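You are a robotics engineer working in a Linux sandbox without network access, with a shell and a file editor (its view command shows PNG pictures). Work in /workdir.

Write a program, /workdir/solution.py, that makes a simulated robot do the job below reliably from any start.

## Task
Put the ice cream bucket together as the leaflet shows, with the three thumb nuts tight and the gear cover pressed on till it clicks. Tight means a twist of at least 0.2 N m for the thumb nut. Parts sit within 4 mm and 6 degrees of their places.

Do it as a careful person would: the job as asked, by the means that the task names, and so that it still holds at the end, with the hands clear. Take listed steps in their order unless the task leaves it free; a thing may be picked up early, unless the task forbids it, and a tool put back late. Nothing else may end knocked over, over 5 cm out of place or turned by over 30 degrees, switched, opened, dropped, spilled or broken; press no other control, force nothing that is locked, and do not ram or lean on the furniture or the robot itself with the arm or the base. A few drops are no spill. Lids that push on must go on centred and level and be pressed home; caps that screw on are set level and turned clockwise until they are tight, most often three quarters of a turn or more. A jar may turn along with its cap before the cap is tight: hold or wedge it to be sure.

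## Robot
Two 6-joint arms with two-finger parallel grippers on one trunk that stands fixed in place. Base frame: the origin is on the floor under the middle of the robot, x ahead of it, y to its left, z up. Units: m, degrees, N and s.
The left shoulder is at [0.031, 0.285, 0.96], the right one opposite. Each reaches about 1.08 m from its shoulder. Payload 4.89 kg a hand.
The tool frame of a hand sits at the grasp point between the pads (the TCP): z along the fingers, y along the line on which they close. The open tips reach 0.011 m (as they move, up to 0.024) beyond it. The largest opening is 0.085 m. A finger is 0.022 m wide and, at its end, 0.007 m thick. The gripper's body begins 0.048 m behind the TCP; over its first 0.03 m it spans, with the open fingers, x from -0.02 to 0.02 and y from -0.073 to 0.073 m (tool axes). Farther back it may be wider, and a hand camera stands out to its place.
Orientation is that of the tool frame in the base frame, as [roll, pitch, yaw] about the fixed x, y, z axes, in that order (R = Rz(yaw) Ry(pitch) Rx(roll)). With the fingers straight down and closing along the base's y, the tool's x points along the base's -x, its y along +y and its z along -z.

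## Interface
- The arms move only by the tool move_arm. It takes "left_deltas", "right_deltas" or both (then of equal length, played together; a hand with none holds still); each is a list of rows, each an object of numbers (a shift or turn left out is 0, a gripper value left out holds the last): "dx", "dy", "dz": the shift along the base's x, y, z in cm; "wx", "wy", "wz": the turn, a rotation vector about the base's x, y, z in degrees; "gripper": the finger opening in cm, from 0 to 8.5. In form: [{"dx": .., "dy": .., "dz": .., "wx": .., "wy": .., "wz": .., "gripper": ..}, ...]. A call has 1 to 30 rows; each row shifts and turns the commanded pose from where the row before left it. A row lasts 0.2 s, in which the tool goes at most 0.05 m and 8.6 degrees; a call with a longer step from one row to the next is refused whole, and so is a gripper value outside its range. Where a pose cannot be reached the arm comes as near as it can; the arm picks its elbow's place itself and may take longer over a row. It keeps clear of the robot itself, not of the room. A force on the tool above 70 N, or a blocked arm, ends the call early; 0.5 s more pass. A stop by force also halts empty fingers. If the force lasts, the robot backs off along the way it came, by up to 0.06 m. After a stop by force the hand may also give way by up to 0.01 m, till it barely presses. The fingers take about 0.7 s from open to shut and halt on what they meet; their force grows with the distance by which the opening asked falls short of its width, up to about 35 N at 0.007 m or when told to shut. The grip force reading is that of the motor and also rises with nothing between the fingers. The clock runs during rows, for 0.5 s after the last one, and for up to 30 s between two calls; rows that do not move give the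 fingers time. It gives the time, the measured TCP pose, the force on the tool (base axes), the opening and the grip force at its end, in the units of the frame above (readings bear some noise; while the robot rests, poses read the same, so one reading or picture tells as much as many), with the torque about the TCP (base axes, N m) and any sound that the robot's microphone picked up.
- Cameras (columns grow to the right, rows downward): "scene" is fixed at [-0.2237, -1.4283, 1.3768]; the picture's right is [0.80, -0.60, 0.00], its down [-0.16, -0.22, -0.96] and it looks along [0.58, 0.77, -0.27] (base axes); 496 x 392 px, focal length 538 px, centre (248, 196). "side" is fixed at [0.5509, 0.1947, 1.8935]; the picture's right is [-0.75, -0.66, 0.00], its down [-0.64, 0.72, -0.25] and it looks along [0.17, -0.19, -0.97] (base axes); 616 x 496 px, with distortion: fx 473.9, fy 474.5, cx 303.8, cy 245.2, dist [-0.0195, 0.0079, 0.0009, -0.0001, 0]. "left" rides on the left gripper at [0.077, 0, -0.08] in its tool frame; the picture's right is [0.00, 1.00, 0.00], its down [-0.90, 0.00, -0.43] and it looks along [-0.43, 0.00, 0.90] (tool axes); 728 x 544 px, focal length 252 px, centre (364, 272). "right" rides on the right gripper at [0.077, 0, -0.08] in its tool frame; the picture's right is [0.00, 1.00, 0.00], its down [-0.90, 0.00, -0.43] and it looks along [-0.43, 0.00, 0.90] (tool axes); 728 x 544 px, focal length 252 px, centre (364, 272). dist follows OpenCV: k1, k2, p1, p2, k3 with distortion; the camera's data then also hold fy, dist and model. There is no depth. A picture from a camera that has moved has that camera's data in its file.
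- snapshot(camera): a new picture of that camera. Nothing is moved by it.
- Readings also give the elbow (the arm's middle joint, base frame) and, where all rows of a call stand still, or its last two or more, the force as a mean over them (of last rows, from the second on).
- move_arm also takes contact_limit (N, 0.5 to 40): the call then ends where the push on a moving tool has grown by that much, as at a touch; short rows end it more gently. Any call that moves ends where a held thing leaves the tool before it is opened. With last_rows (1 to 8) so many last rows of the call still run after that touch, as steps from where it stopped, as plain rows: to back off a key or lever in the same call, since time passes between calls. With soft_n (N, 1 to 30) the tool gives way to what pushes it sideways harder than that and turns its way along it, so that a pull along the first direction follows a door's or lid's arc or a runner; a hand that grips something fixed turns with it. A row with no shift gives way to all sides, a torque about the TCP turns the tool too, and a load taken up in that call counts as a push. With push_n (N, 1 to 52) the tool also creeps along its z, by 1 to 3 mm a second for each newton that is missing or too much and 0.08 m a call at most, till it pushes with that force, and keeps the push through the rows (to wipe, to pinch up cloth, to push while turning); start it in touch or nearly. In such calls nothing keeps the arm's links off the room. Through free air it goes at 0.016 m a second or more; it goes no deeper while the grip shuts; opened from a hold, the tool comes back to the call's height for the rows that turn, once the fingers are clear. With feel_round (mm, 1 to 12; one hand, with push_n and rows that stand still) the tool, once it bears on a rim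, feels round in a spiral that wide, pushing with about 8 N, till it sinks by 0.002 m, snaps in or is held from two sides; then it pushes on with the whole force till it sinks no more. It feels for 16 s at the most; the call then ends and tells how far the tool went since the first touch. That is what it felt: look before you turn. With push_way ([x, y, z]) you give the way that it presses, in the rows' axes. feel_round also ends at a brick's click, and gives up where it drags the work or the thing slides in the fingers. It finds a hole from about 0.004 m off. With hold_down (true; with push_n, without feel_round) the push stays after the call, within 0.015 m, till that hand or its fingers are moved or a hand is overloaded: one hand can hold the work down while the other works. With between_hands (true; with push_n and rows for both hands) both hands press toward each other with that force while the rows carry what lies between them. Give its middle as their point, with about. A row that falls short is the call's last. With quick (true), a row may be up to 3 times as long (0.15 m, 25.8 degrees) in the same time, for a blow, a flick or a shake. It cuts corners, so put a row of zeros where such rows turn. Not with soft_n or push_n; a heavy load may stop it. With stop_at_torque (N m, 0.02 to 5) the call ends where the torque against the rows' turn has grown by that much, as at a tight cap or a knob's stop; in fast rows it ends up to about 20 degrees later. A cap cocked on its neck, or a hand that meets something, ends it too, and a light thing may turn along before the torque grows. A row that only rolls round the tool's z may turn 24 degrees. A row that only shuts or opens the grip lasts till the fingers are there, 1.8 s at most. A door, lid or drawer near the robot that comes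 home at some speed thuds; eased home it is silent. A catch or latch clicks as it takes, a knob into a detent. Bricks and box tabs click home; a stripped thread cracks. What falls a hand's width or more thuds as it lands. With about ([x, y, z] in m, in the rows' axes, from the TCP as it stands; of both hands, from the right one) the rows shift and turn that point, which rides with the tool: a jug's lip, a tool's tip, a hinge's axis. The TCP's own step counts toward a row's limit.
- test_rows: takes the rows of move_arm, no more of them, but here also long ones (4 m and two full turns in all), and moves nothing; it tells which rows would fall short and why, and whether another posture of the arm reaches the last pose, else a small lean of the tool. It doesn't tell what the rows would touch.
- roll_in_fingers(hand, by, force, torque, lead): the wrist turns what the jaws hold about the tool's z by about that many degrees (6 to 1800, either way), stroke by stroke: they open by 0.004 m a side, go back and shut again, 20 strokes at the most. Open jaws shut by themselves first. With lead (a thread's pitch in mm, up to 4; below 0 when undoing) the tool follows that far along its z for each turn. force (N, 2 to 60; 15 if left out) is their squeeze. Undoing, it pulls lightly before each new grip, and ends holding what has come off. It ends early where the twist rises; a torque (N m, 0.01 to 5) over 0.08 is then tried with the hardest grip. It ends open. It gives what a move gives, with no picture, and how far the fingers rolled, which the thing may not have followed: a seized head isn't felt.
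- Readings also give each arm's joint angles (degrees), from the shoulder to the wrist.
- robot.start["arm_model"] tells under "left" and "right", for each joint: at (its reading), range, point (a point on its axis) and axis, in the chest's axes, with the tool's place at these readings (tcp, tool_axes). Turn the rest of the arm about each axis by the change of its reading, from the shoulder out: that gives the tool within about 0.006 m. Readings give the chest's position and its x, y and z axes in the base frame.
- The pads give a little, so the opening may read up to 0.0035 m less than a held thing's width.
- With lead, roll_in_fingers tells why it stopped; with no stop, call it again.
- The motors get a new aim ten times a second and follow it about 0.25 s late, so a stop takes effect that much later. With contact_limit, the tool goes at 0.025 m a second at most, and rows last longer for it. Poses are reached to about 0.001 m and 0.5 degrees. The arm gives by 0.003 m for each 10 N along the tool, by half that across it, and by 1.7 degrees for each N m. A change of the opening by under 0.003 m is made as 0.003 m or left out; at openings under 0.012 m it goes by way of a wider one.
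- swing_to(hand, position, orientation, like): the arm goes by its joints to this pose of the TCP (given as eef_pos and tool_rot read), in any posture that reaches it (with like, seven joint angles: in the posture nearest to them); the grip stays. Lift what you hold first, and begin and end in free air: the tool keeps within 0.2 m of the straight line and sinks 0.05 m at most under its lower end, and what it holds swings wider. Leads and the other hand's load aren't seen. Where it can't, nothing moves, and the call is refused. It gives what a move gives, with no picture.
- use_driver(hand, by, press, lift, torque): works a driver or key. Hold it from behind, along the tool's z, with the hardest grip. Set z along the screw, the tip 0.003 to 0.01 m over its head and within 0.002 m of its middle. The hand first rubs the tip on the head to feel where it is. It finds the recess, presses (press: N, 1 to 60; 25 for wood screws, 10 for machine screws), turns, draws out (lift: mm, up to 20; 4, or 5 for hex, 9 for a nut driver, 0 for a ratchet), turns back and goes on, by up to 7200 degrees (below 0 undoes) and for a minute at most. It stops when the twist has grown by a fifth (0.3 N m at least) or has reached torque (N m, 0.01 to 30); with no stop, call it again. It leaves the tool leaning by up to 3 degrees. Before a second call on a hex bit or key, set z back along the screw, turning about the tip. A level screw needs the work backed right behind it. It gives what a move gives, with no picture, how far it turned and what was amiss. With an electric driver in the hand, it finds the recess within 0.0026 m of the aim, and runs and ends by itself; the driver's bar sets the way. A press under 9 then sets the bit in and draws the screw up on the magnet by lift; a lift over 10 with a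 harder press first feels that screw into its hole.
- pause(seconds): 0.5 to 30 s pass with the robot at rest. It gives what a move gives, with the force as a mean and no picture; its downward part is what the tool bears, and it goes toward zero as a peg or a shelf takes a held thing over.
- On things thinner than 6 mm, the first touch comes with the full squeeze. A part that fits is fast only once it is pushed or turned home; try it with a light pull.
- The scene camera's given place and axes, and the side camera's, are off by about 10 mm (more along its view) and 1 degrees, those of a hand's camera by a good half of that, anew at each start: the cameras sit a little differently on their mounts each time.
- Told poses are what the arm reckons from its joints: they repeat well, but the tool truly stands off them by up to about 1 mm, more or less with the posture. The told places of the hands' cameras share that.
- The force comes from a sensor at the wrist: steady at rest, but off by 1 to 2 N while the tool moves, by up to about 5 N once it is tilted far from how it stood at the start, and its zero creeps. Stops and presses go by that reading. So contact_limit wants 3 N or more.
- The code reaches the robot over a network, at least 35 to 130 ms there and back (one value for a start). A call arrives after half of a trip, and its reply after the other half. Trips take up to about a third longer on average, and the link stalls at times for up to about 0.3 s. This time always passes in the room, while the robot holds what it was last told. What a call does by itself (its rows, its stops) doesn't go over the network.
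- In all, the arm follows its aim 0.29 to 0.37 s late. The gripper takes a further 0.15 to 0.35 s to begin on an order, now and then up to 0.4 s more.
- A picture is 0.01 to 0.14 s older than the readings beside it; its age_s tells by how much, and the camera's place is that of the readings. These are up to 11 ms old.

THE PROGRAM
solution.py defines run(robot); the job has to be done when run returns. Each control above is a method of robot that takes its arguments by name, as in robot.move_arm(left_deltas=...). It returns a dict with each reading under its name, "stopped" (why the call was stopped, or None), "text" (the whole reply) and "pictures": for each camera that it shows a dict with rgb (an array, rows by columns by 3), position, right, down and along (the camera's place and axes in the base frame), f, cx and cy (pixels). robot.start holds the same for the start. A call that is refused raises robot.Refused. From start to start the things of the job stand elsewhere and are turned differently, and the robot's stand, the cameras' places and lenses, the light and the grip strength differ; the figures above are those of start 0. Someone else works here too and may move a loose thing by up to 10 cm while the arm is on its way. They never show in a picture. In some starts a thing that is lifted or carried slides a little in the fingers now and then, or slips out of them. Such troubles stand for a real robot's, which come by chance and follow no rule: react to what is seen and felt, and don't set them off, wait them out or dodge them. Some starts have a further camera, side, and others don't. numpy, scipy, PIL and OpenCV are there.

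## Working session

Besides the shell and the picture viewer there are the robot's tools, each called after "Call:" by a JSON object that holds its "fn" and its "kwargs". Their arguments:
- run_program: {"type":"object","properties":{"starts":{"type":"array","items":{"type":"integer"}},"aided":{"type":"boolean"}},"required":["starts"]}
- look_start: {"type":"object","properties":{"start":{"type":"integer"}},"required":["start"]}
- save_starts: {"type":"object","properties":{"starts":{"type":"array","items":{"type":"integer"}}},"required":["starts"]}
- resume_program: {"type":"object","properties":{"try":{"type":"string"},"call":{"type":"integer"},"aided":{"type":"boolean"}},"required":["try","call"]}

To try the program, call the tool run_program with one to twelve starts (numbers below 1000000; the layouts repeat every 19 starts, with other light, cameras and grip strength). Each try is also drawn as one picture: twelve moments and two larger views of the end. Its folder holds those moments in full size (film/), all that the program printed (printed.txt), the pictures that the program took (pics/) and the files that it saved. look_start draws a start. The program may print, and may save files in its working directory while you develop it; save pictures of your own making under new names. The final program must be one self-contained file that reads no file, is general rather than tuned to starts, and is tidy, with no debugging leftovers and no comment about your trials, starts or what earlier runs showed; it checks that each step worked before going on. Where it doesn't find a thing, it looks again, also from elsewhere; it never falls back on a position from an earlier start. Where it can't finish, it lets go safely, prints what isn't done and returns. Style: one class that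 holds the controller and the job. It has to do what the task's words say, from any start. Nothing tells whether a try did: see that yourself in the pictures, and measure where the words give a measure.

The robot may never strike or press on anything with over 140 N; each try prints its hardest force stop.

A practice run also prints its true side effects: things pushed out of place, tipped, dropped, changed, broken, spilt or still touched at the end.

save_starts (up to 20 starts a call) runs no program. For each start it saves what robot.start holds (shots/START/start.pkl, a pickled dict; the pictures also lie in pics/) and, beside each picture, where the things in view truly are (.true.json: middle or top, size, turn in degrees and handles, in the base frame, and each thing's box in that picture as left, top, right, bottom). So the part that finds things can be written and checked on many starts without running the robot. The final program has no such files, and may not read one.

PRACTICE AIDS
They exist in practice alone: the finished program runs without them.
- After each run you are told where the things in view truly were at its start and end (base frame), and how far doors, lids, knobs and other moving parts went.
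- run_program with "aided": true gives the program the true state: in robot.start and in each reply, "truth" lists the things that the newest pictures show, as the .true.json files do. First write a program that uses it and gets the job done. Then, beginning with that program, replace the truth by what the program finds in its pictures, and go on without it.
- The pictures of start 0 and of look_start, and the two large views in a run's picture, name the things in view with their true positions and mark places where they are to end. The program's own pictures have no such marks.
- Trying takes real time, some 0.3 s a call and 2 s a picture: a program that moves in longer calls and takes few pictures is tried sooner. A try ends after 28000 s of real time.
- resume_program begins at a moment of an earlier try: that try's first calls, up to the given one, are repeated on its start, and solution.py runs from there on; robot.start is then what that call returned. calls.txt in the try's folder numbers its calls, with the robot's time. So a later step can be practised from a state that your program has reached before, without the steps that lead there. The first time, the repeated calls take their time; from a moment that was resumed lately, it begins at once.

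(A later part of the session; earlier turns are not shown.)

```bash
cd /workdir && wc -l src/*.py dev/*.py && cat src/f_job.py
```

```text
   190 src/a_geo.py
    53 src/b_parts.py
    94 src/c_arm.py
    88 src/d_plan.py
   409 src/e_see.py
   711 src/f_job.py
   116 dev/ba.py
    97 dev/ba1.py
    22 dev/ba2.py
    89 dev/base.py
     8 dev/crop.py
     9 dev/e1.py
    45 dev/e2.py
    16 dev/e3.py
    29 dev/e4.py
    12 dev/e5.py
    11 dev/e6.py
    25 dev/e7.py
    19 dev/e8.py
    36 dev/e9.py
    54 dev/fake.py
   170 dev/geo.py
    16 dev/grip.py
    44 dev/lib.py
    26 dev/meas.py
    17 dev/mont.py
    18 dev/ov2.py
    31 dev/overlay.py
   128 dev/probe1.py
    46 dev/shapes0.py
    46 dev/shapes1.py
    52 dev/siftcal.py
    15 dev/t1.py
    27 dev/t2.py
    21 dev/t3.py
  2790 total


# ---------------------------------------------------------------- the controller and the job

class Mishap(Exception):
    """A step went wrong in a way that a new try may mend; lost: a thing that is not where it was."""

    def __init__(self, text, lost=None):
        super().__init__(text)
        self.lost = lost


class Impasse(Exception):
    """The job can't go on."""


class Assembler:
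    def __init__(self, robot):
        self.robot, self.now = robot, dict(robot.start)
        self.lenses = {}
        for hand in HANDS:
            told = inverse(self.tool(hand)) @ told_camera(robot.start['pictures'][hand])
            self.lenses[hand] = SimpleNamespace(told=told, mount=told.copy())
        self.hand = 'right'     # the hand at work; the other one waits aside
        self.load = None        # the thing in that hand, and its pose in the tool's frame
        self.things = []        # all that has been found
        self.built = []         # the bucket and what is fitted to it
        self.table = None
        self.sounds = []

    # ------------------------------------------------------------ moving

    def tool(self, hand=None):
        roll, pitch, yaw = self.now[f'{hand or self.hand}_tool_rot']
        return pose(self.now[f'{hand or self.hand}_eef_pos'], yaw, pitch, roll)

    def gap(self):
        return self.now[f'{self.hand}_finger_gap']

    def call(self, control, **arguments):
        """Runs a control and takes in its readings; gives why it stopped early, if it did."""
        try:
            reply = getattr(self.robot, control)(**arguments)
        except self.robot.Refused as refusal:
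            raise Mishap(f'{control} was refused: {refusal}')
        self.now.update(reply)
        self.sounds += [line for line in reply['text'].splitlines() if line.startswith('heard')]
        if self.load and self.gap() < 0.002:
            kind, self.load = self.load.thing.kind, None
            raise Mishap(f'the {kind} slipped out of the fingers')
        if self.load:
            self.relocate(self.load.thing, self.tool() @ self.load.pose)
        return reply['stopped']

    def relocate(self, thing, place):
        """Notes a thing's new pose; what is fitted to the bucket goes along with it."""
        motion = place @ inverse(thing.pose)
        for part in self.built if thing.kind == 'bucket' else [thing]:
            part.pose = motion @ part.pose

    def follow(self, path, gap=None, **options):
        """Moves the hand through poses that are a row apart; tells whether it got to the end."""
        path = path + path[-1:]
        for first in range(0, len(path), 30):
            some = path[first:first + 30]
            steps = [difference(b, a) for a, b in zip([path[first - 1] if first else self.tool()] + some, some)]
            rows = [dict(zip(('dx', 'dy', 'dz', 'wx', 'wy', 'wz'), np.r_[100 * step[:3], np.degrees(step[3:])].tolist()))
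                    for step in steps]
            if gap is not None:
                rows[0]['gripper'] = 100 * gap
            if self.call('move_arm', **{f'{self.hand}_deltas': rows}, **options):
                return False
        return True

    def move(self, goal, pace=0.02, **options):
        return self.follow(glide(self.tool(), goal, pace), **options)

    def grip(self, gap):
        self.call('move_arm', **{f'{self.hand}_deltas': [dict(gripper=100 * gap)]})

    def bulk(self, gap, load):
        """Points all over a hand and what it holds, in the tool's frame."""
        skin = hand_skin(round(gap * 1000))
        return np.r_[skin, carry(load.pose, SKINS[load.thing.kind])] if load else skin

    def room(self, hand, tool, bulk, spare=None):
        """The arm's least distance to the table and the things but the spared one, and to the clutter."""
        balls = posture(hand, tool).balls
        points, radii = np.r_[carry(tool, bulk), balls], np.r_[np.zeros(len(bulk)), np.full(len(balls), 0.055)]
        least = min(0.04, 4 * (points[:, 2] - radii - TABLE).min() + 0.006)
        for thing in self.things:
            if thing is not spare:
                local = carry(inverse(thing.pose), points)
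                low, high = BOUNDS[thing.kind]
                near = np.maximum(low - local, local - high).max(1) - radii < least
                if near.any():
                    least = min(least, (distance_to(SOLIDS[thing.kind], local[near]) - radii[near]).min())
        if not self.table:
            return least, 0.04
        return least, (np.maximum(on_map(self.table, self.table.apart, points), points[:, 2] - TABLE - CLUTTER_HEIGHT) - radii).min()

    def aloft(self, tool, bulk):
        """The pose raised so far that the bulk passes over everything on the table."""
        top = max([TABLE + 0.175] + [carry(thing.pose, SKINS[thing.kind])[:, 2].max() for thing in self.built])
        return raised(tool, max(0, top + 0.025 - carry(tool, bulk)[:, 2].min()))

    def routes(self, goal, bulk):
        """Lists of corners on ways to a pose, the plainest first."""
        start = self.tool()
        steps = [pose(turn(UP, yaw) @ (0.05, 0, 0)) for yaw in range(0, 360, 60)]
        for leave, arrive in [(pose(), pose())] + [(step, pose()) for step in steps] + [(pose(), step) for step in steps]:
            for extra in (0, 0.05, -0.06):
                a, b = leave @ start, arrive @ goal
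                over = [raised(end, max(0, self.aloft(end, bulk)[2, 3] - end[2, 3] + extra)) for end in (a, b)]
                yield [start, a, *over, b, goal]

    def travel(self, goal, gap=None):
        """Goes to a pose over the top of things, on the first route that leaves enough room."""
        hand, spare = self.hand, self.load and self.load.thing
        bulk = self.bulk(max(self.gap(), gap or 0), self.load)
        ends = [(end[:3, 3], self.room(hand, end, bulk, spare)) for end in (self.tool(), goal)]
        best, best_lack = None, math.inf
        for corners in self.routes(goal, bulk):
            for long_way in (False, True):
                path = [drawn_in(hand, tool) for leg, (a, b) in enumerate(zip(corners, corners[1:])) if not np.allclose(a, b)
                        for tool in glide(a, b, 0.04, long_way and leg == 2)] or [goal]
                postures = [posture(hand, tool) for tool in corners[:1] + path]
                if all(p.reached for p in postures[1:]) and abs(np.diff([p.angles for p in postures], axis=0)).max() < 60:
                    break
            else:
                continue
            lack = 0
            for tool in path:
                wanted = np.min([(0.025, 0.025)] + [np.array(room) + 0.25 * np.linalg.norm(tool[:3, 3] - end) for end, room in ends], axis=0)
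                room = self.room(hand, tool, bulk, spare)
                lack = max(lack, *(wanted - room), math.inf if room[0] < min(0.002, wanted[0] - 0.002) else 0)
            if lack < best_lack:
                best, best_lack = path, lack
            if lack < 0.004:
                break
        if best is None:
            raise Mishap('there is no clear way for the arm')
        if not self.follow([tool for a, b in zip([self.tool()] + best, best) for tool in glide(a, b, 0.048)], gap):
            raise Mishap('the arm was stopped on its way')

    def park(self):
        self.travel(pose(np.array([0.45, 0.5, 1.08]) * mirror(self.hand)) @ DOWN, WIDEST)

    def use(self, hand):
        if hand != self.hand:
            self.park()
            self.hand = hand

    # ------------------------------------------------------------ looking

    def view(self):
        picture = self.robot.snapshot(camera=self.hand)['pictures'][self.hand]
        return make_view(picture, self.hand, self.tool(), self.gap(), self.lenses[self.hand])

    def survey(self, round_number):
        """Pictures of the whole table from both hands; each round takes them from other places."""
        views = []
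        for hand in sorted(HANDS, key=lambda hand: hand == self.hand):
            self.use(hand)
            for x, y, z, yaw, tilt in SURVEY:
                place = np.array([x - 0.04 * round_number, y + (0, 0.1, -0.08)[round_number], z]) * mirror(hand)
                self.travel(drawn_in(hand, pose(place, (yaw + 25 * round_number) * mirror(hand)[1], 180 - tilt)), WIDEST)
                views.append(self.view())
        return views

    def take_stock(self):
        """Finds all parts, the true mounts of the hands' cameras, and what else stands on the table."""
        wanted = dict(bucket=1, frame=1, rest=1, can=1, lid=1, cover=1, dasher=1, gear=1, nut=3, crank=1)
        for round_number in range(3):
            views = self.survey(round_number)
            if not round_number:
                for hand in HANDS:
                    find_pads([view for view in views if view.hand == hand])
                adjust(views, [], [], (3, 2, 2), list(self.lenses.values()))
            sweep = new_sweep(views, *WORK_AREA)
            for kind in [kind for kind in wanted if wanted[kind]]:
                found = search(sweep, kind, self.things, wanted[kind])
                self.things += found
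                wanted[kind] -= len(found)
            missing = [kind for kind in wanted if wanted[kind] and kind != 'rest']
            if len(missing) < 4 and not self.table:
                adjust(views, [standing(thing, 3) for thing in self.things], self.things, (3, 2, 2, 1.5), list(self.lenses.values()))
            if not missing or len(missing) < 4 and not self.table:
                self.table = map_table(sweep, self.things)
            if not missing:
                self.built = self.loose('bucket')
                return
        raise Impasse(f'not found: {", ".join(missing)}')

    def loose(self, kind=None):
        return [thing for thing in self.things if kind in (None, thing.kind) and not any(thing is part for part in self.built)]

    def views_round(self, point, distance):
        """Goes round a point and gives one view of it after another, from wherever the arm reaches."""
        axis = self.tool()[:3, 0]
        tools = []
        for step in range(5):
            side = math.degrees(math.atan2(axis[1], axis[0])) + 72 * step
            tool = pose((*point[:2], TABLE), side + 180) @ DOWN @ pose((distance - 0.077, 0, 0))
            tool = drawn_in(self.hand, self.aloft(tool, hand_skin(85)))
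            room, apart = self.room(self.hand, tool, hand_skin(85))
            tools += [tool] * bool(posture(self.hand, tool).reached and room > 0.015 and apart > 0.01)
        while tools:
            roll = posture(self.hand, self.tool()).angles[5]
            tools.sort(key=lambda tool: abs(posture(self.hand, tool).angles[5] - 0.8 * roll))
            self.travel(tools.pop(0), WIDEST)
            yield self.view()

    def look(self, target=None):
        """Takes a picture and corrects by it what is known of the load, the assembly and the loose things near by."""
        view = self.view()
        if self.load:
            self.fit_load(view)
        for thing in self.loose():
            if not (self.load and thing is self.load.thing):
                self.check(view, thing, thing is target)
        if self.over_bucket(view.tool) and camera_of(view)[2, 3] > TABLE + 0.19:
            self.fit_assembly(view)
        return view

    def over_bucket(self, place):
        return np.linalg.norm((place - self.built[0].pose)[:2, 3]) < 0.14

    def fit_load(self, view):
        thing, axes = self.load.thing, view.tool[:3, :3]
        thing.pose = view.tool @ self.load.pose
        share, _ = refit([view], thing, self.things, (1.5, 1.5, 0.5), (1, 2, 1.5), axes)
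        slid, slid_share = hunt([view], thing, self.things, (12, 1.5, 12), (2, 15, 3), axes, view.tool[:3, 3])
        if slid_share > max(0.4, share + (0.2 if thing.kind == 'nut' else 0.08)):
            thing.pose, share = slid, slid_share
        if share < 0.3:
            raise Mishap(f'the {thing.kind} does not show in the fingers as it should')
        self.load.pose = inverse(view.tool) @ thing.pose

    def fit_assembly(self, view):
        bucket = self.built[0]
        group = body(self.built, (2, 2, 0.4), (0.15, 0.15, 1.5))
        group.before = pose((*bucket.pose[:2, 3], TABLE), yaw_of(bucket.pose))
        for widths in ((5, 3), (2, 2, 1.5)):
            adjust([view], [group], self.things, widths)
        rated = [agreement([view], thing, self.things) for thing in self.built]
        if sum((0.35 - share) * count for share, count in rated) > 15:
            self.relocate(bucket, group.before)
            raise Mishap('the bucket is not where it was', bucket)

    def check(self, view, thing, needed):
        """Makes sure that a loose thing in plain view is still there; follows it if it was moved."""
        seen = sightings([view], thing, self.things)
        if not seen or not needed and np.linalg.norm(middle_of(thing) - camera_of(view)[:3, 3]) > 0.33:
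            return
        others = [other for other in self.things if other is not thing]
        trial = SimpleNamespace(kind=thing.kind, pose=thing.pose)
        group = standing(trial, 2)
        for widths in ((5, 4, 3), (2, 2)):
            adjust([view], [group], others, widths)
        share, count = agreement([view], trial, others)
        if share > 0.38:
            thing.pose = trial.pose if needed else thing.pose
        elif count > 30:
            before = middle_of(thing)
            self.search_near([view], thing)
            if needed or np.linalg.norm(middle_of(thing) - before) > 0.008 and not self.load:
                raise Mishap(f'the {thing.kind} is not where it was', thing)

    def search_near(self, views, thing, reach=0.15):
        """Looks for a thing on the table round its last known place; tells whether it was found."""
        middle = middle_of(thing)[:2]
        spread = reach + np.ptp(SKINS[thing.kind][:, :2]) / 2
        others = self.loose() if thing.kind == 'bucket' else [other for other in self.things if other is not thing]
        for found in search(new_sweep(views, middle - spread, middle + spread), thing.kind, others):
            if on_map(self.table, self.table.inside, middle_of(found)) > 0 and agreement(views, found, others)[1] > 25:
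                self.relocate(thing, found.pose)
                return True
        return False
< truncated lines 317-447 >
...grip, 0.05), self.bulk(part.opening, None))), part.opening)
        self.look(thing)
        self.travel(raised(thing.pose @ plan.grip, 0.05))
        self.look(thing)
        for _ in range(2):
            if not self.move(thing.pose @ plan.grip, 0.005, contact_limit=6):
                raise Mishap(f'the hand met something on its way to the {thing.kind}')
            self.look(thing)
            if np.linalg.norm(difference(thing.pose @ plan.grip, self.tool())[:3]) < 0.0015:
                break
        self.grip(0)
        if not max(0.002, part.width - 0.006) < self.gap() < part.width + 0.006:
            raise Mishap(f'the fingers did not close on the {thing.kind}')
        held = inverse(self.tool()) @ thing.pose
        self.load = SimpleNamespace(thing=thing, pose=pose((0, -carry(held, plan.grip[:3, 3])[1], 0)) @ held)

    def lift(self, height=0.05):
        self.move(drawn_in(self.hand, raised(self.tool(), height)), 0.012)
        self.look()

    def holding_at(self, place):
        """The tool's pose that puts the load at a pose."""
        return place @ inverse(self.load.pose)

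    def let_go(self):
        """Opens the fingers and takes them straight up off the thing."""
        gap = PARTS[self.load.thing.kind].release if self.load else self.gap() + 0.014
        self.load = None
        self.grip(min(WIDEST, max(gap, 0.022)))
        self.move(drawn_in(self.hand, raised(self.tool(), 0.045)), 0.012)

    def set_down(self, place):
        self.travel(self.holding_at(raised(place, 0.04)))
        self.look()
        self.move(self.holding_at(raised(place, 0.006)), 0.005, contact_limit=5)
        self.move(self.holding_at(raised(place, -0.004)), 0.002, contact_limit=4)
        thing = self.load.thing
        if thing.pose[2, 3] > place[2, 3] + 0.005:
            raise Mishap(f'the {thing.kind} met something on its way down')
        self.let_go()
        thing.pose = place
        self.look(thing)

    def shift_aside(self, thing, hands=HANDS, keep_off=np.zeros((0, 3)), yaws=slice(None)):
        """Carries a loose thing to a free spot; if it can't be taken, its nearest neighbour goes first."""
        neighbours = sorted((other for other in self.loose() if other is not thing and other.kind != 'rest'),
                            key=lambda other: np.linalg.norm(middle_of(other) - middle_of(thing)))
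        for some in [thing] + neighbours[:2]:
            away = keep_off if some is thing else np.r_[keep_off, carry(some.pose, SKINS[some.kind])]
            for places in self.free_places(some, hands if some is thing else HANDS, away)[:36:3]:
                plan = self.best_carry(some, places[yaws], 0.05)
                if plan:
                    return self.attend(some, lambda: (self.take(plan), self.lift(), self.set_down(places[yaws][plan.goal])))
        raise Impasse(f'the {thing.kind} is out of reach')

    def attend(self, thing, action):
        """Does something with a thing; after a mishap, gets the hand free and finds things again."""
        try:
            action()
            return
        except Mishap as mishap:
            print(f'{mishap}; trying again')
            lost = mishap.lost
        for _ in range(3):
            try:
                self.free_hand()
                for some in [thing] if lost is None or lost is thing else [lost, thing]:
                    self.find_again(some)
                return
            except Mishap as mishap:
                print(f'{mishap}; looking again')
        raise Impasse(f'the hand does not get back to the {thing.kind}')

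    def free_hand(self):
        """Sets down what the hand holds, on a free spot or else right where it is, and draws back."""
        if self.load and self.load.thing.kind != 'bucket':
            try:
                return self.put_away()
            except Mishap as mishap:
                print(mishap)
            if self.load:
                self.move(raised(self.tool(), TABLE - self.tool()[2, 3]), 0.004, contact_limit=4)
        self.let_go()

    def put_away(self):
        """Sets what the hand holds back on the table."""
        thing = self.load.thing
        self.move(drawn_in(self.hand, self.aloft(self.tool(), self.bulk(self.gap(), self.load))), 0.005, contact_limit=12)
        grip = inverse(self.load.pose)
        for places in self.free_places(thing, [self.hand], np.zeros((0, 3)))[:60]:
            costs = [effort(self.hand, place @ grip, 0.05)[0] for place in places]
            place = places[int(np.argmin(costs))]
            if min(costs) + self.crowding(self.hand, place @ grip, PARTS[thing.kind].release, thing) < 100:
                return self.set_down(place)
        raise Mishap(f'there is no free spot for the {thing.kind}')

    # ------------------------------------------------------------ the steps of the job

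    def bring_bucket_near(self):
        """Clears the way and pulls the bucket by its rim to where the hands get at all of it."""
        bucket = self.built[0]
        for _ in range(12):
            track, in_way = self.workplace()
            if np.allclose(track[0], track[-1]):
                return
            if in_way:
                ring = np.array([turn(UP, yaw) @ (0.11, 0, 0.14) for yaw in ROUND])
                self.shift_aside(in_way[0], keep_off=(track[:, None] + ring).reshape(-1, 3))
            else:
                self.attend(bucket, lambda: self.pull_bucket(track[-1] - track[0]))
        raise Impasse('the bucket could not be brought within reach')

    def pull_bucket(self, shift):
        bucket, plans = self.built[0], []
        for hand in HANDS:
            for grip, tilt in grips_of('bucket'):
                tool = bucket.pose @ grip
                lead = unit((tool[:3, 3] - bucket.pose[:3, 3])[:2]) @ unit(shift[:2])
                if lead > 0.5 and tilt <= 30:
                    cost = tilt + 150 * (1 - lead) + sum(effort(hand, end, 0.05)[0] for end in (tool, pose(shift) @ tool))
                    if cost < math.inf:
                        cost += sum(self.crowding(hand, pose(share * shift) @ tool, 0.036, bucket) for share in (0, 0.5, 1))
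                        plans.append(SimpleNamespace(thing=bucket, hand=hand, grip=grip, cost=cost))
        plan = min(plans, key=lambda plan: plan.cost, default=None)
        if not plan or plan.cost == math.inf:
            raise Impasse('the bucket can not be taken by its rim')
        self.take(plan)
        pulled = self.move(pose(shift) @ self.tool(), 0.005, contact_limit=25)
        self.let_go()
        if not pulled:
            raise Mishap('the bucket met something')
        self.find_again(bucket)

    def line_up(self, place):
        """Brings the load to a pose that is given anew after each look; tells whether it met nothing."""
        for _ in range(3):
            if not self.move(self.holding_at(place()), 0.005, contact_limit=5):
                return False
            self.look()
            off = difference(place(), self.load.thing.pose)
            if np.linalg.norm(off[:2]) < 0.0004 and np.linalg.norm(off[3:]) < 0.008:
                break
        return True

    def insert(self, stud, yaw):
        """Lowers the load onto its seat, lining it up by sight wherever the way gets narrow."""
        thing, kind = self.load.thing, self.load.thing.kind
        part = PARTS[kind]

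        def over_seat(height):
            place = raised(self.seat_of(kind, stud, yaw), height)
            if kind in ('lid', 'frame') and height >= part.gates[0]:
                place[:2, 3] = self.seat_of('gear')[:2, 3]
            return place

        def height_left():
            return thing.pose[2, 3] - over_seat(part.proud)[2, 3]

        self.travel(self.holding_at(over_seat(part.gates[0] + 0.025)))
        self.look()
        for attempt in range(3):
            if all(self.line_up(lambda: over_seat(gate)) for gate in part.gates):
                self.sink(over_seat, part.gates[-1], part.proud)
            if attempt and height_left() > 0.003:
                self.call('move_arm', **{f'{self.hand}_deltas': [{}] * 3}, push_n=7, feel_round=3, push_way=[0, 0, -1])
                self.move(raised(self.tool(), -height_left() - 0.003), 0.003, contact_limit=5)
            if height_left() < 0.003:
                return
            self.move(raised(self.tool(), part.gates[0] + 0.004 - part.proud - height_left()), 0.005, contact_limit=15)
            self.look()
        raise Mishap(f'the {kind} does not go in')

    def sink(self, over_seat, gate, proud):
        """The last stretch down: slowly through the gate and onto the seat."""
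        heights = [gate]
        while heights[-1] > proud - 0.004:
            heights.append(heights[-1] - (0.005 if gate - 0.008 > heights[-1] > proud + 0.008 else 0.002))
        self.follow([self.holding_at(over_seat(height)) for height in heights[1:]], contact_limit=5)

    def sits(self, thing, stud, proud):
        """Whether a part is thought to be on its seat, at most so much too high."""
        seat = self.seat_of(thing.kind, stud)
        off = (thing.pose - seat)[:3, 3]
        askew = abs(wrap(yaw_of(thing.pose) - yaw_of(seat))) if PARTS[thing.kind].yaws == (0,) else 0
        return np.linalg.norm(off[:2]) < 0.0035 and -0.003 < off[2] < proud + 0.003 and max(askew, lean_of(thing.pose)) < 5

    def confirm(self, thing, stud, proud=0.0):
        """Measures a part and the assembly from two sides, and makes sure that it sits where it belongs."""
        views = list(islice(self.views_round(thing.pose[:3, 3], 0.1), 2))
        for view in views:
            self.fit_assembly(view)
        share, _ = refit(views, thing, self.things, 2, (2, 2, 2 if thing.kind in TURNED else 0.01))
        if share < 0.35 or not self.sits(thing, stud, proud):
            raise Mishap(f'the {thing.kind} does not sit right')

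    def come_down_on(self, place, gap, thing):
        """Brings the handier hand, fingers straight down, to just over a pose; gives the tool's pose in that frame."""
        rated = [(effort(hand, place @ grip, 0.04)[0] + 5 * (hand != self.hand), hand, grip)
                 for hand in HANDS for grip in (pose(yaw=yaw) @ DOWN for yaw in ROUND)]
        cost, hand, grip = min(((cost + self.crowding(hand, place @ grip, gap, thing), hand, grip) for cost, hand, grip in rated),
                               key=lambda r: r[0])
        if cost == math.inf:
            raise Impasse(f'no hand gets at the {thing.kind}')
        self.use(hand)
        self.travel(raised(place @ grip, 0.035), gap)
        self.look()
        return grip

    def tighten(self, nut, stud):
        """Rolls a nut down its stud, between the fingers, till the twist has risen."""
        def grip_place():
            seat = self.seat_of('nut', stud)
            return raised(seat, nut.pose[2, 3] - seat[2, 3] + PARTS['nut'].low + tip_reach(PARTS['nut'].width))

        centred = np.linalg.norm((self.tool() - grip_place())[:3, 3] * (1, 1, 0.4)) < 0.0012 and lean_of(self.tool()) > 178.5
        if not (self.load and centred):
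            self.let_go()
            grip = self.come_down_on(grip_place(), PARTS['nut'].opening, nut)
            if not self.move(grip_place() @ grip, 0.005, contact_limit=6):
                raise Mishap('the hand met something on its way to the nut')
        self.load = None
        for _ in range(3):
            if 'torque' in (self.call('roll_in_fingers', hand=self.hand, by=1080, lead=NUT_PITCH, torque=NUT_TORQUE) or ''):
                nut.pose = self.seat_of('nut', stud)
                return self.let_go()
        raise Mishap('the nut does not get tight')

    def press_home(self, cover):
        """Presses the cover's knob with the shut finger tips till it clicks."""
        knob = pose(carry(cover.pose, UP * BOUNDS['cover'][1][2]) + UP * tip_reach(0))
        grip = self.come_down_on(knob, 0, cover)
        knob[:2, 3] = self.seat_of('cover')[:2, 3]
        self.move(raised(knob @ grip, 0.004), 0.005, contact_limit=4)
        self.move(raised(knob @ grip, -0.004), 0.002, contact_limit=4)
        for force in (28, 40):
            if not self.clicked():
                self.call('move_arm', **{f'{self.hand}_deltas': [{}] * 10}, push_n=force)
        self.move(raised(self.tool(), 0.035), 0.01)
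        if not self.clicked():
            raise Mishap('the cover did not click')
        cover.pose[2, 3] = self.seat_of('cover')[2, 3]

    def clicked(self):
        return any('snap' in sound or 'click' in sound for sound in self.sounds)

    def fit(self, thing, stud):
        """One try at fitting a part; where no grip serves for both taking and fitting it, it is brought nearer first."""
        kind, part = thing.kind, PARTS[thing.kind]
        if not self.sits(thing, stud, part.proud):
            seats = [self.seat_of(kind, stud, yaw) for yaw in part.yaws]
            hands = [hand for hand in HANDS if reaches(hand, seats[0][:3, 3] + UP * (part.low + 0.04))] or HANDS
            if kind == 'cover' and not self.find_slot(thing):
                return self.shift_aside(thing, hands, yaws=slice(10, 15))
            plan = self.best_carry(thing, seats, part.gates[0] + 0.03, part.tilt)
            if not plan:
                return self.shift_aside(thing, hands)
            self.take(plan)
            self.lift(max(0.05, (seats[0][2, 3] + part.gates[0] - thing.pose[2, 3]) * self.over_bucket(thing.pose)))
            self.sounds.clear()
            self.insert(stud, part.yaws[plan.goal])
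        if kind == 'nut':
            self.tighten(thing, stud)
        elif self.load:
            self.let_go()
        if kind == 'cover':
            self.confirm(thing, stud, part.proud + 0.001)
            self.press_home(thing)
        self.confirm(thing, stud)
        self.built.append(thing)

    def install(self, kind, stud):
        count = len(self.built)
        for _ in range(10):
            if awkwardness(self.built[0].pose, 0) == math.inf:
                self.bring_bucket_near()
            seat = self.seat_of(kind, stud)
            thing = min(self.loose(kind), key=lambda thing: np.linalg.norm((thing.pose - seat)[:3, 3]))
            self.attend(thing, lambda: self.fit(thing, stud))
            if len(self.built) > count:
                return
        raise Impasse(f'the {kind} could not be fitted')

    def work(self):
        try:
            self.take_stock()
            self.bring_bucket_near()
            for kind, stud in STEPS:
                self.install(kind, stud)
                print(f'{kind} fitted')
        except (Mishap, Impasse) as trouble:
            left = ', '.join(kind for kind, _ in STEPS[max(0, len(self.built) - 1):])
            print(f'{trouble}. Not done: {left}')
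        try:
            if self.load or self.tool()[2, 3] < TABLE + 0.2:
                self.free_hand()
            self.park()
        except Mishap as mishap:
            print(f'{mishap}; the hand stays where it is')


def run(robot):
    Assembler(robot).work()
```

```bash
cd /workdir && cat src/a_geo.py src/b_parts.py src/c_arm.py src/d_plan.py
```

```text
"""Puts the ice cream bucket together: can, dasher, lid, frame, three nuts, crown gear, crank, cover."""
import math
from functools import lru_cache
from itertools import islice
from types import SimpleNamespace

import cv2
import numpy as np
from scipy.spatial.transform import Rotation

UP = np.array([0.0, 0.0, 1.0])


# ---------------------------------------------------------------- poses (4 x 4 matrices)

def turn(axis, degrees):
    return Rotation.from_rotvec(np.asarray(axis, float) * degrees, degrees=True).as_matrix()


def pose(place=(0, 0, 0), yaw=0.0, pitch=0.0, roll=0.0):
    out = np.eye(4)
    out[:3, :3] = Rotation.from_euler('xyz', [roll, pitch, yaw], degrees=True).as_matrix()
    out[:3, 3] = place
    return out


def inverse(a):
    out = np.eye(4)
    out[:3, :3] = a[:3, :3].T
    out[:3, 3] = -a[:3, :3].T @ a[:3, 3]
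    return out


def carry(a, points):
    return np.asarray(points, float) @ a[:3, :3].T + a[:3, 3]


def nudged(a, step):
    """The pose shifted by step[:3] and turned about its own origin by step[3:] (rad), in the outer axes."""
    out = a.copy()
    out[:3, 3] += step[:3]
    out[:3, :3] = Rotation.from_rotvec(step[3:]).as_matrix() @ a[:3, :3]
    return out


def difference(a, b):
    """The step that takes pose b to pose a."""
    return np.r_[a[:3, 3] - b[:3, 3], Rotation.from_matrix(a[:3, :3] @ b[:3, :3].T).as_rotvec()]


def yaw_of(a):
    return math.degrees(math.atan2(a[1, 0], a[0, 0]))


def lean_of(a):
    return math.degrees(math.acos(min(1.0, max(-1.0, a[2, 2]))))


def wrap(degrees, period=360.0):
    return (degrees + period / 2) % period - period / 2


def unit(v):
    return v / np.maximum(np.linalg.norm(v, axis=-1, keepdims=True), 1e-12)


# ---------------------------------------------------------------- solids (given in mm)

def rod(stuff, foot, length, radius, bore=0.0, along='z', yaw=0.0):
    """A cylinder or cone; radius and bore are one value, or one for each end."""
    frame = pose(yaw=yaw) @ pose(np.array(foot) / 1000, pitch=90 * (along == 'x'))
    return SimpleNamespace(stuff=stuff, frame=frame, half=None, length=length / 1000,
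                           radius=np.ones(2) * radius / 1000, bore=np.ones(2) * bore / 1000)


def box(stuff, xs, ys, zs, yaw=0.0, roll=0.0):
    spans = np.array([xs, ys, zs]) / 1000
    return SimpleNamespace(stuff=stuff, frame=pose(yaw=yaw) @ pose(spans.mean(1), roll=roll),
                           half=(spans[:, 1] - spans[:, 0]) / 2)


def cone_span(eye, rays, radius, length):
    """Where rays enter and leave an endless cone about z."""
    slope = (radius[1] - radius[0]) / length
    r0, dr = radius[0] + slope * eye[2], slope * rays[:, 2]
    a = rays[:, 0] ** 2 + rays[:, 1] ** 2 - dr ** 2
    a = np.where(abs(a) < 1e-14, 1e-14, a)
    b = rays[:, :2] @ eye[:2] - r0 * dr
    square = b * b - a * (eye[:2] @ eye[:2] - r0 ** 2)
    root = np.sqrt(np.maximum(square, 0))
    t0, t1 = (-b - root) / a, (-b + root) / a
    enter = np.where((a < 0) & (dr < 0), -np.inf, t0)
    leave = np.where((a < 0) & (dr > 0), np.inf, t1)
    missed = (square < 0) & (a > 0)
    return np.where(missed, np.inf, enter), np.where(missed, -np.inf, leave)


def first_hit(solids, eye, rays):
    """For each ray, the multiple of it at which it first meets a solid, and that solid's index (or -1)."""
    best, which = np.full(len(rays), np.inf), np.full(len(rays), -1)
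    for index, solid in enumerate(solids):
        o = (eye - solid.frame[:3, 3]) @ solid.frame[:3, :3]
        d = rays @ solid.frame[:3, :3]
        d = np.where(abs(d) < 1e-12, 1e-12, d)
        if solid.half is not None:
            a, b = (-solid.half - o) / d, (solid.half - o) / d
            enter, leave = np.minimum(a, b).max(1), np.maximum(a, b).min(1)
        else:
            a, b = -o[2] / d[:, 2], (solid.length - o[2]) / d[:, 2]
            enter, leave = cone_span(o, d, solid.radius, solid.length)
            enter, leave = np.maximum(enter, np.minimum(a, b)), np.minimum(leave, np.maximum(a, b))
            if solid.bore[0]:
                a, b = cone_span(o, d, solid.bore, solid.length)
                enter = np.where((a <= enter) & (enter <= b), b, enter)
        hit = (enter < leave) & (enter > 0) & (enter < best)
        best[hit], which[hit] = enter[hit], index
    return best, which


def distance_to(solids, points):
    """How far each point lies outside the nearest of the solids (below zero: inside)."""
    best = np.full(len(points), np.inf)
    for solid in solids:
        p = (points - solid.frame[:3, 3]) @ solid.frame[:3, :3]
        if solid.half is not None:
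            over = abs(p) - solid.half
        else:
            share, r = np.clip(p[:, 2] / solid.length, 0, 1), np.hypot(p[:, 0], p[:, 1])
            radial = r - np.interp(share, [0, 1], solid.radius)
            if solid.bore[0]:
                radial = np.maximum(radial, np.interp(share, [0, 1], solid.bore) - r)
            over = np.c_[radial, abs(p[:, 2] - solid.length / 2) - solid.length / 2]
        best = np.minimum(best, np.linalg.norm(np.maximum(over, 0), axis=1) + np.minimum(over.max(1), 0))
    return best


def stations(length, spacing):
    count = max(1, round(length / spacing))
    return (np.arange(count) + 0.5) / count


def edges_of(solid, spacing, eye=None):
    """Rows of (point, tangent, outward normal) on a solid's sharp edges, or on a rod's outline from an eye."""
    rows = []
    if solid.half is not None:
        for k in range(3 if eye is None else 0):
            for signs in ((1, 1), (1, -1), (-1, 1), (-1, -1)):
                out = np.insert(np.array(signs, float), k, 0)
                along = np.outer(2 * stations(2 * solid.half[k], spacing) - 1, np.eye(3)[k])
                rows.append(np.broadcast_arrays((out + along) * solid.half, np.eye(3)[k], unit(out)))
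    elif eye is None:
        for radii, side in ((solid.radius, 1), (solid.bore, -1)):
            for end in (0, 1) if radii[0] else ():
                angle = 2 * np.pi * stations(max(2 * np.pi * radii[end], 16 * spacing), spacing)
                radial = np.c_[np.cos(angle), np.sin(angle), 0 * angle]
                rows.append((radial * radii[end] + UP * end * solid.length, np.cross(UP, radial),
                             unit(side * radial + (2 * end - 1) * UP)))
    else:
        o = (eye - solid.frame[:3, 3]) @ solid.frame[:3, :3]
        slope = (solid.radius[1] - solid.radius[0]) / solid.length
        cosine = (solid.radius[0] + slope * o[2]) / max(math.hypot(o[0], o[1]), 1e-9)
        for side in (1, -1) if abs(cosine) < 0.95 else ():
            angle = math.atan2(o[1], o[0]) + side * math.acos(cosine)
            radial = np.array([math.cos(angle), math.sin(angle), 0])
            line = UP + slope * radial
            points = radial * solid.radius[0] + np.outer(stations(solid.length, spacing) * solid.length, line)
            rows.append(np.broadcast_arrays(points, unit(line), radial))
    if not rows:
        return np.zeros((0, 3, 3))
    rows = np.concatenate([np.stack(row, 1) for row in rows]) @ solid.frame[:3, :3].T
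    rows[:, 0] += solid.frame[:3, 3]
    return rows


def skin_of(solids, spacing):
    """Points all over the solids' surfaces."""
    points = []
    for solid in solids:
        if solid.half is not None:
            steps = [np.linspace(-1, 1, 2 + int(2 * half / spacing)) for half in solid.half]
            grid = np.stack(np.meshgrid(*steps), -1).reshape(-1, 3)
            own = grid[abs(grid).max(1) == 1] * solid.half
        else:
            angle, share = np.meshgrid(2 * np.pi * stations(2 * np.pi * solid.radius.max() + 4 * spacing, spacing),
                                       np.linspace(0, 1, 2 + int(solid.length / spacing)))
            radius = np.interp(share, [0, 1], solid.radius)
            own = np.stack([radius * np.cos(angle), radius * np.sin(angle), share * solid.length], -1).reshape(-1, 3)
        points.append(carry(solid.frame, own))
    points = np.concatenate(points)
    return points[distance_to(solids, points) > -0.0005]


# ---------------------------------------------------------------- the parts, each about the middle of its foot

STUDS = (75.0, 180.0, -75.0)
STUD_CIRCLE = 113.0


def forks(stuff, places, foot, seat):
    """Posts with a notch on top, for the crank's shaft."""
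    solids = []
    for x in places:
        solids.append(box(stuff, (x - 3.9, x + 3.9), (-10.9, 10.9), (foot, seat)))
        solids += [box(stuff, (x - 3.9, x + 3.9), ys, (seat, seat + 13.5)) for ys in ((-10.9, -5.3), (5.3, 10.9))]
    return solids


def part_solids():
    def hoop(z):
        radius = 88.3 + 11.9 * np.array([z, z + 13.2]) / 139.5
        return rod('iron', (0, 0, z), 13.2, radius, radius - 1)

    bucket = [rod('wood', (0, 0, 0), 139.5, (88.1, 100), (76.5, 88.7)), rod('wood', (0, 0, 0), 15, 80), hoop(16.2), hoop(98)]
    frame = [rod('red', (0, 0, 0), 11, 37.1, 5.8), rod('red', (0, 0, 11), 6.2, 31.6, 27.4),
             box('red', (35, 114), (-10.6, 10.6), (0, 10))] + forks('red', (46, 110.1), 10, 30.8)
    for yaw in STUDS:
        bucket += [box('iron', (98.7, 124.7), (-12.8, 12.8), (145.4, 150.8), yaw),
                   rod('steel', (STUD_CIRCLE, 0, 150.8), 23.4, 2.6, yaw=yaw)]
        frame += [box('red', (35, 106), (-9.7, 9.7), (0, 10), yaw), rod('red', (STUD_CIRCLE, 0, 0), 11.1, 12, 3.6, yaw=yaw)]
    dasher = [rod('steel', (0, 0, 0), 160.1, 4.9), rod('steel', (0, 0, 160.1), 4.3, (4.9, 3))]
    dasher += [box('steel', (-43.7, 43.7), (-2.1, 2.1), (z, z + 11.7)) for z in (0, 87.6)]
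    dasher += [box('steel', (-2.1, 2.1), (-43.7, 43.7), (z, z + 11.5)) for z in (0, 29.8, 59.8)]
    dasher += [box('wood', (34.1, 43.7), (-1.7, 1.7), (11.7, 87.6), yaw) for yaw in (0, 180)]
    crank = [rod(stuff, (x, 0, z), length, radius, along='x') for stuff, x, z, length, radius in (
        ('brass', 14.1, 0, 11.1, 13.4), ('steel', 25.2, 0, 105.5, 3.8), ('steel', 100.5, 0, 4.2, 7.3),
        ('steel', 115.5, 0, 4.2, 7.3), ('wood', 135.7, -70, 20, (6.7, 9.7)), ('wood', 155.7, -70, 28.3, 9.7),
        ('wood', 184, -70, 7, (9.7, 6.5)))]
    return dict(
        bucket=bucket, frame=frame, dasher=dasher,
        crank=crank + [box('steel', (130.7, 135.7), (-6.3, 6.3), (-77.3, 6.8))],
        rest=[box('wood', (-50.8, 50.8), (-39.7, 39.7), (0, 14.5))] + forks('wood', (-25.1, 38.9), 14.5, 90),
        can=[rod('steel', (0, 0, 0), 114.3, 48.1, 45.2), rod('steel', (0, 0, 0), 3, 45.2)],
        lid=[rod('steel', (0, 0, 0), 12.1, 52.4, 5.6), rod('steel', (0, 0, 12.1), 16.1, 14.9, 5.6)],
        nut=[rod('brass', (0, 0, 4.8), 11.4, 13.5, 2.8), rod('brass', (0, 0, 0), 4.8, 9, 2.8)],
        gear=[rod('brass', (0, 0, 0), 6.6, 26.1, 4.9), rod('brass', (0, 0, 6.6), 14.5, 10.5, 4.9)],
        cover=[rod('red', (0, 0, 0), 44.3, 35.7), rod('red', (0, 0, 44.3), 19.1, 9)],
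        pads=[box('hand', (-10.3, 11.4), ys, (-26, 11.1)) for ys in ((42.5, 49), (-49, -42.5))])


SOLIDS = part_solids()
SKINS = {kind: skin_of(solids, 0.007) for kind, solids in SOLIDS.items()}
BOUNDS = {kind: (skin.min(0), skin.max(0)) for kind, skin in SKINS.items()}
HULLS = {kind: box('', *(1000 * np.array(bounds).T + (-1, 1))) for kind, bounds in BOUNDS.items()}


# ---------------------------------------------------------------- the arms and hands

HANDS = ('left', 'right')
DOWN = pose(pitch=180)
SHOULDER = np.array([0.06, 0.42, 0.96])
UPPER_ARM, FOREARM, SIDE_STEP, WRIST_LINK, HAND_LENGTH = 0.425, 0.392, 0.134, 0.1, 0.242
JOINT_RANGES = np.array([[-170, 170], [-95, 112], [2, 164], [-66, 273], [-170, 170], [-175, 175]])
FULL_STRETCH = 0.812
WIDEST = 0.085


def cross(a, b):
    return np.array([a[1] * b[2] - a[2] * b[1], a[2] * b[0] - a[0] * b[2], a[0] * b[1] - a[1] * b[0]])


def mirror(hand):
    return np.array([1.0, 1.0 if hand == 'left' else -1.0, 1.0])


def posture(hand, tool):
    """The elbow-up posture for a tool pose: joint angles, stretch, and points along wrist and forearm."""
    flip = mirror(hand)
    x, z = tool[:3, 0] * flip, tool[:3, 2] * flip
    wrist = tool[:3, 3] * flip - HAND_LENGTH * z - SHOULDER
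    heading = math.atan2(wrist[1], wrist[0]) + math.asin(min(1.0, SIDE_STEP / math.hypot(wrist[0], wrist[1])))
    ahead = np.array([math.cos(heading), math.sin(heading), 0])
    aside = cross(ahead, UP)
    link = unit(cross(aside, z))
    joint = wrist - WRIST_LINK * link
    stretch = math.hypot(joint @ ahead, joint[2])
    elbow = math.acos(min(1.0, (stretch ** 2 - UPPER_ARM ** 2 - FOREARM ** 2) / (2 * UPPER_ARM * FOREARM)))
    lift = math.atan2(joint @ ahead, joint[2]) - math.atan2(FOREARM * math.sin(elbow), UPPER_ARM + FOREARM * math.cos(elbow))
    angles = np.degrees([-heading, lift, elbow, lift + elbow + math.atan2(link[2], link @ ahead),
                         math.acos(min(1.0, max(-1.0, z @ aside))), math.atan2(x @ cross(z, link), -x @ link)])
    knee, end = UPPER_ARM * (ahead * math.sin(lift) + UP * math.cos(lift)), joint - SIDE_STEP * aside
    balls = [wrist, wrist + 0.05 * z, (wrist + joint) / 2, joint, (joint + end) / 2]
    balls += [end + share * (knee - end) for share in (0, 0.15, 0.3, 0.45, 0.6)]
    within = (angles > JOINT_RANGES[:, 0] + 3).all() and (angles < JOINT_RANGES[:, 1] - 3).all()
    return SimpleNamespace(angles=angles, stretch=stretch, balls=(np.array(balls) + SHOULDER) * flip,
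                           reached=within and stretch <= FULL_STRETCH and 25 < angles[4] < 155)


def drawn_in(hand, tool):
    """The pose, drawn toward the shoulder as far as is needed to reach it."""
    for _ in range(6):
        beyond = posture(hand, tool).stretch - FULL_STRETCH
        if beyond <= 0:
            break
        tool = pose(unit((SHOULDER * mirror(hand) - tool[:3, 3]) * (1, 1, 0)) * (beyond + 0.002)) @ tool
    return tool


def raised(a, height):
    return pose(UP * height) @ a


def glide(a, b, pace=0.045, long_way=False):
    """Poses from a (left out) to b, a row apart, that turn about the vertical as far as they can."""
    change = b[:3, :3] @ a[:3, :3].T
    yaw = math.degrees(math.atan2(change[1, 0] - change[0, 1], change[0, 0] + change[1, 1]))
    yaw -= math.copysign(360, yaw) * long_way
    step = difference(b, a)
    step[3:] = Rotation.from_matrix(turn(UP, -yaw) @ change).as_rotvec()
    count = max(1, math.ceil(np.linalg.norm(step[:3]) / pace), math.ceil(math.hypot(yaw, math.degrees(np.linalg.norm(step[3:]))) / 7.5))
    return [nudged(nudged(a, share * step), np.r_[0, 0, 0, 0, 0, math.radians(share * yaw)])
            for share in np.arange(1, count + 1) / count]


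def tip_reach(gap):
    """How far the finger tips stand beyond the TCP at this opening."""
    return 0.024 - 0.0571 * (1 - math.sqrt(1 - (gap / 0.1142 - 0.103) ** 2))


def finger_solids(gap):
    """Pads, fingers, links and palm of a gripper, in its tool frame."""
    y, tip = gap * 500, tip_reach(gap) * 1000
    solids = []
    for yaw in (0, 180):
        solids += [box('hand', (-11, 11), (y, y + 7), (tip - 37.5, tip), yaw),
                   box('hand', (-8, 8), (y + 7, y + 13), (tip - 42, tip - 8), yaw),
                   box('hand', (-14, 14), (0.8 * y, y + 17), (-60, tip - 37), yaw),
                   box('hand', (-14, 14), (y + 17, y + 33), (-60, tip - 43), yaw),
                   box('hand', (-14, 14), (y, min(y + 48, 74)), (-70, tip - 57), yaw)]
    return solids + [box('hand', (-20, 20), (-68, 68), (-120, -48))]


@lru_cache(maxsize=None)
def hand_skin(gap_mm):
    """Points all over a hand with its camera."""
    bulk = [rod('hand', (0, 0, -190), 110, 42), box('hand', (58, 112), (-25, 25), (-125, -70)),
            box('hand', (30, 90), (-10, 10), (-150, -100))]
    return np.r_[skin_of(finger_solids(gap_mm / 1000), 0.009), skin_of(bulk, 0.015)]


# ---------------------------------------------------------------- how each part is held, and where it belongs

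TABLE = 0.74
CLUTTER_HEIGHT = 0.3
NUT_PITCH, NUT_TORQUE = 1.0, 0.35
ROUND = tuple(range(0, 360, 15))


def handling(host, seat, gates, low, width, opening, spots, yaws=ROUND, proud=0.0, tilt=20):
    """In mm and degrees.  host: the part it is centred on; seat: its height in the bucket; gates: heights over
    the seat at which it is lined up; proud: how far over the seat it first rests; yaws: its turns on the host;
    low: height of the pads' lowest corner on it; spots: (x, y, yaw) of grips; tilt: the hand's most, when fitting it."""
    return SimpleNamespace(host=host, seat=seat / 1000, gates=np.array(gates) / 1000, proud=proud / 1000, yaws=yaws,
                           low=low / 1000, width=width / 1000, opening=opening / 1000, spots=spots, tilt=tilt,
                           release=min(WIDEST, (width + 14) / 1000))


def on_wall(radius):
    return [(*(turn(UP, yaw) @ (0, side * radius, 0))[:2], yaw) for yaw in ROUND for side in (1, -1)]


CENTRED = [(0, 0, yaw) for yaw in ROUND]
PARTS = dict(
    bucket=handling(None, 0, [0], 112, 13, 36, on_wall(93)),
    can=handling('bucket', 15.5, [130, 16], 90, 5, 26, on_wall(46.6)),
    dasher=handling('can', 19.5, [113], 132, 10, 36, CENTRED, yaws=(0, 180)),
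    lid=handling('can', 120.5, [66, 12], 14.5, 30, 52, CENTRED),
    frame=handling('bucket', 151.5, [35, 26], 1.5, 74, 85, [(0, 0, yaw) for yaw in (52.5, 232.5, -52.5, 127.5)], yaws=(0,)),
    nut=handling('bucket', 163.4, [14], 5, 26, 46, CENTRED, proud=6, tilt=0),
    gear=handling('dasher', 163.5, [24], 11, 21, 42, CENTRED),
    crank=handling('frame', 187, [19], -9, 8, 30, [(x, 0, yaw) for x in (78, 68, 88) for yaw in (0, 180)], yaws=(0,), tilt=30),
    cover=handling('frame', 163.5, [40, 9], 22, 71, 85, CENTRED, yaws=(0,), proud=3))
STEPS = [('can', None), ('dasher', None), ('lid', None), ('frame', None), *[('nut', stud) for stud in STUDS],
         ('gear', None), ('crank', None), ('cover', None)]
SURVEY = [(0.60, 0.35, 1.12, 0, 0), (0.84, 0.42, 1.08, 0, 10), (0.84, 0.12, 1.08, -15, 15), (0.72, 0.02, 1.05, -20, 0),
          (0.76, 0.18, 1.03, 80, 0), (0.76, 0.40, 1.03, -90, 10), (0.80, 0.25, 1.05, -150, 0)]
WORK_AREA = ((0.45, -0.8), (1.3, 0.8))


@lru_cache(maxsize=None)
def grips_of(kind):
    """Tool poses in a part's own frame that keep the open hand off it, each with its tilt about the closing line."""
    part, grips = PARTS[kind], []
    for tilt in range(-60, 61, 10):
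        height = part.low + 0.008 * math.cos(math.radians(tilt)) + 0.011 * abs(math.sin(math.radians(tilt)))
        for x, y, yaw in part.spots:
            grip = pose((x / 1000, y / 1000, height), yaw, 180 + tilt) @ pose(UP * (0.008 - tip_reach(part.width)))
            if distance_to(SOLIDS[kind], carry(grip, hand_skin(round(part.opening * 1000)))).min() > 0.002:
                grips.append((grip, abs(tilt)))
    return grips


def effort(hand, tool, rise):
    """What it costs the arm to be at a pose and to rise from there (infinite where it can't), and its wrist's roll."""
    low, high = posture(hand, tool), posture(hand, raised(tool, rise))
    if not (low.reached and high.reached):
        return math.inf, 0
    return 20 * high.stretch + 400 * max(0, high.stretch - 0.79) + 0.03 * abs(low.angles[5]) + 15 * (1 + tool[2, 2]), low.angles[5]


def reaches(hand, point, spare=0.012):
    """Whether a hand gets to a point with its fingers straight down, with some reach to spare."""
    return posture(hand, pose(point) @ DOWN).stretch < FULL_STRETCH - spare


def awkwardness(bucket, spare=0.012):
    """How much of a bucket at this pose is beyond one of the hands; infinite if a stud is beyond both."""
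    studs = [sum(reaches(hand, carry(bucket @ pose(yaw=stud), (STUD_CIRCLE / 1000, 0, 0.235)), spare) for hand in HANDS) for stud in STUDS]
    return 6 - sum(studs) + sum(2 for hand in HANDS if not reaches(hand, bucket[:3, 3] + 0.31 * UP)) if min(studs) else math.inf


def in_the_way(thing, track):
    """Whether the bucket would come near a thing along a track, or stand too close to it at the end."""
    skin = carry(thing.pose, SKINS[thing.kind][::4])
    distances = np.linalg.norm(skin[:, None, :2] - track[:, :2], axis=2)
    needed = np.minimum(np.where(skin[:, 2] > TABLE + 0.12, 0.145, 0.125), distances[:, 0] - 0.002)
    close = np.linalg.norm(middle_of(thing)[:2] - track[[0, -1], :2], axis=1)
    return bool((distances.min(1) < needed).any() or close[1] < min(0.16, close[0] - 0.002))


def middle_of(thing):
    return carry(thing.pose, np.mean(BOUNDS[thing.kind], axis=0))


def on_map(table, values, points):
    return read_at(values, (np.asarray(points)[..., :2] - table.corner) / CELL)
```

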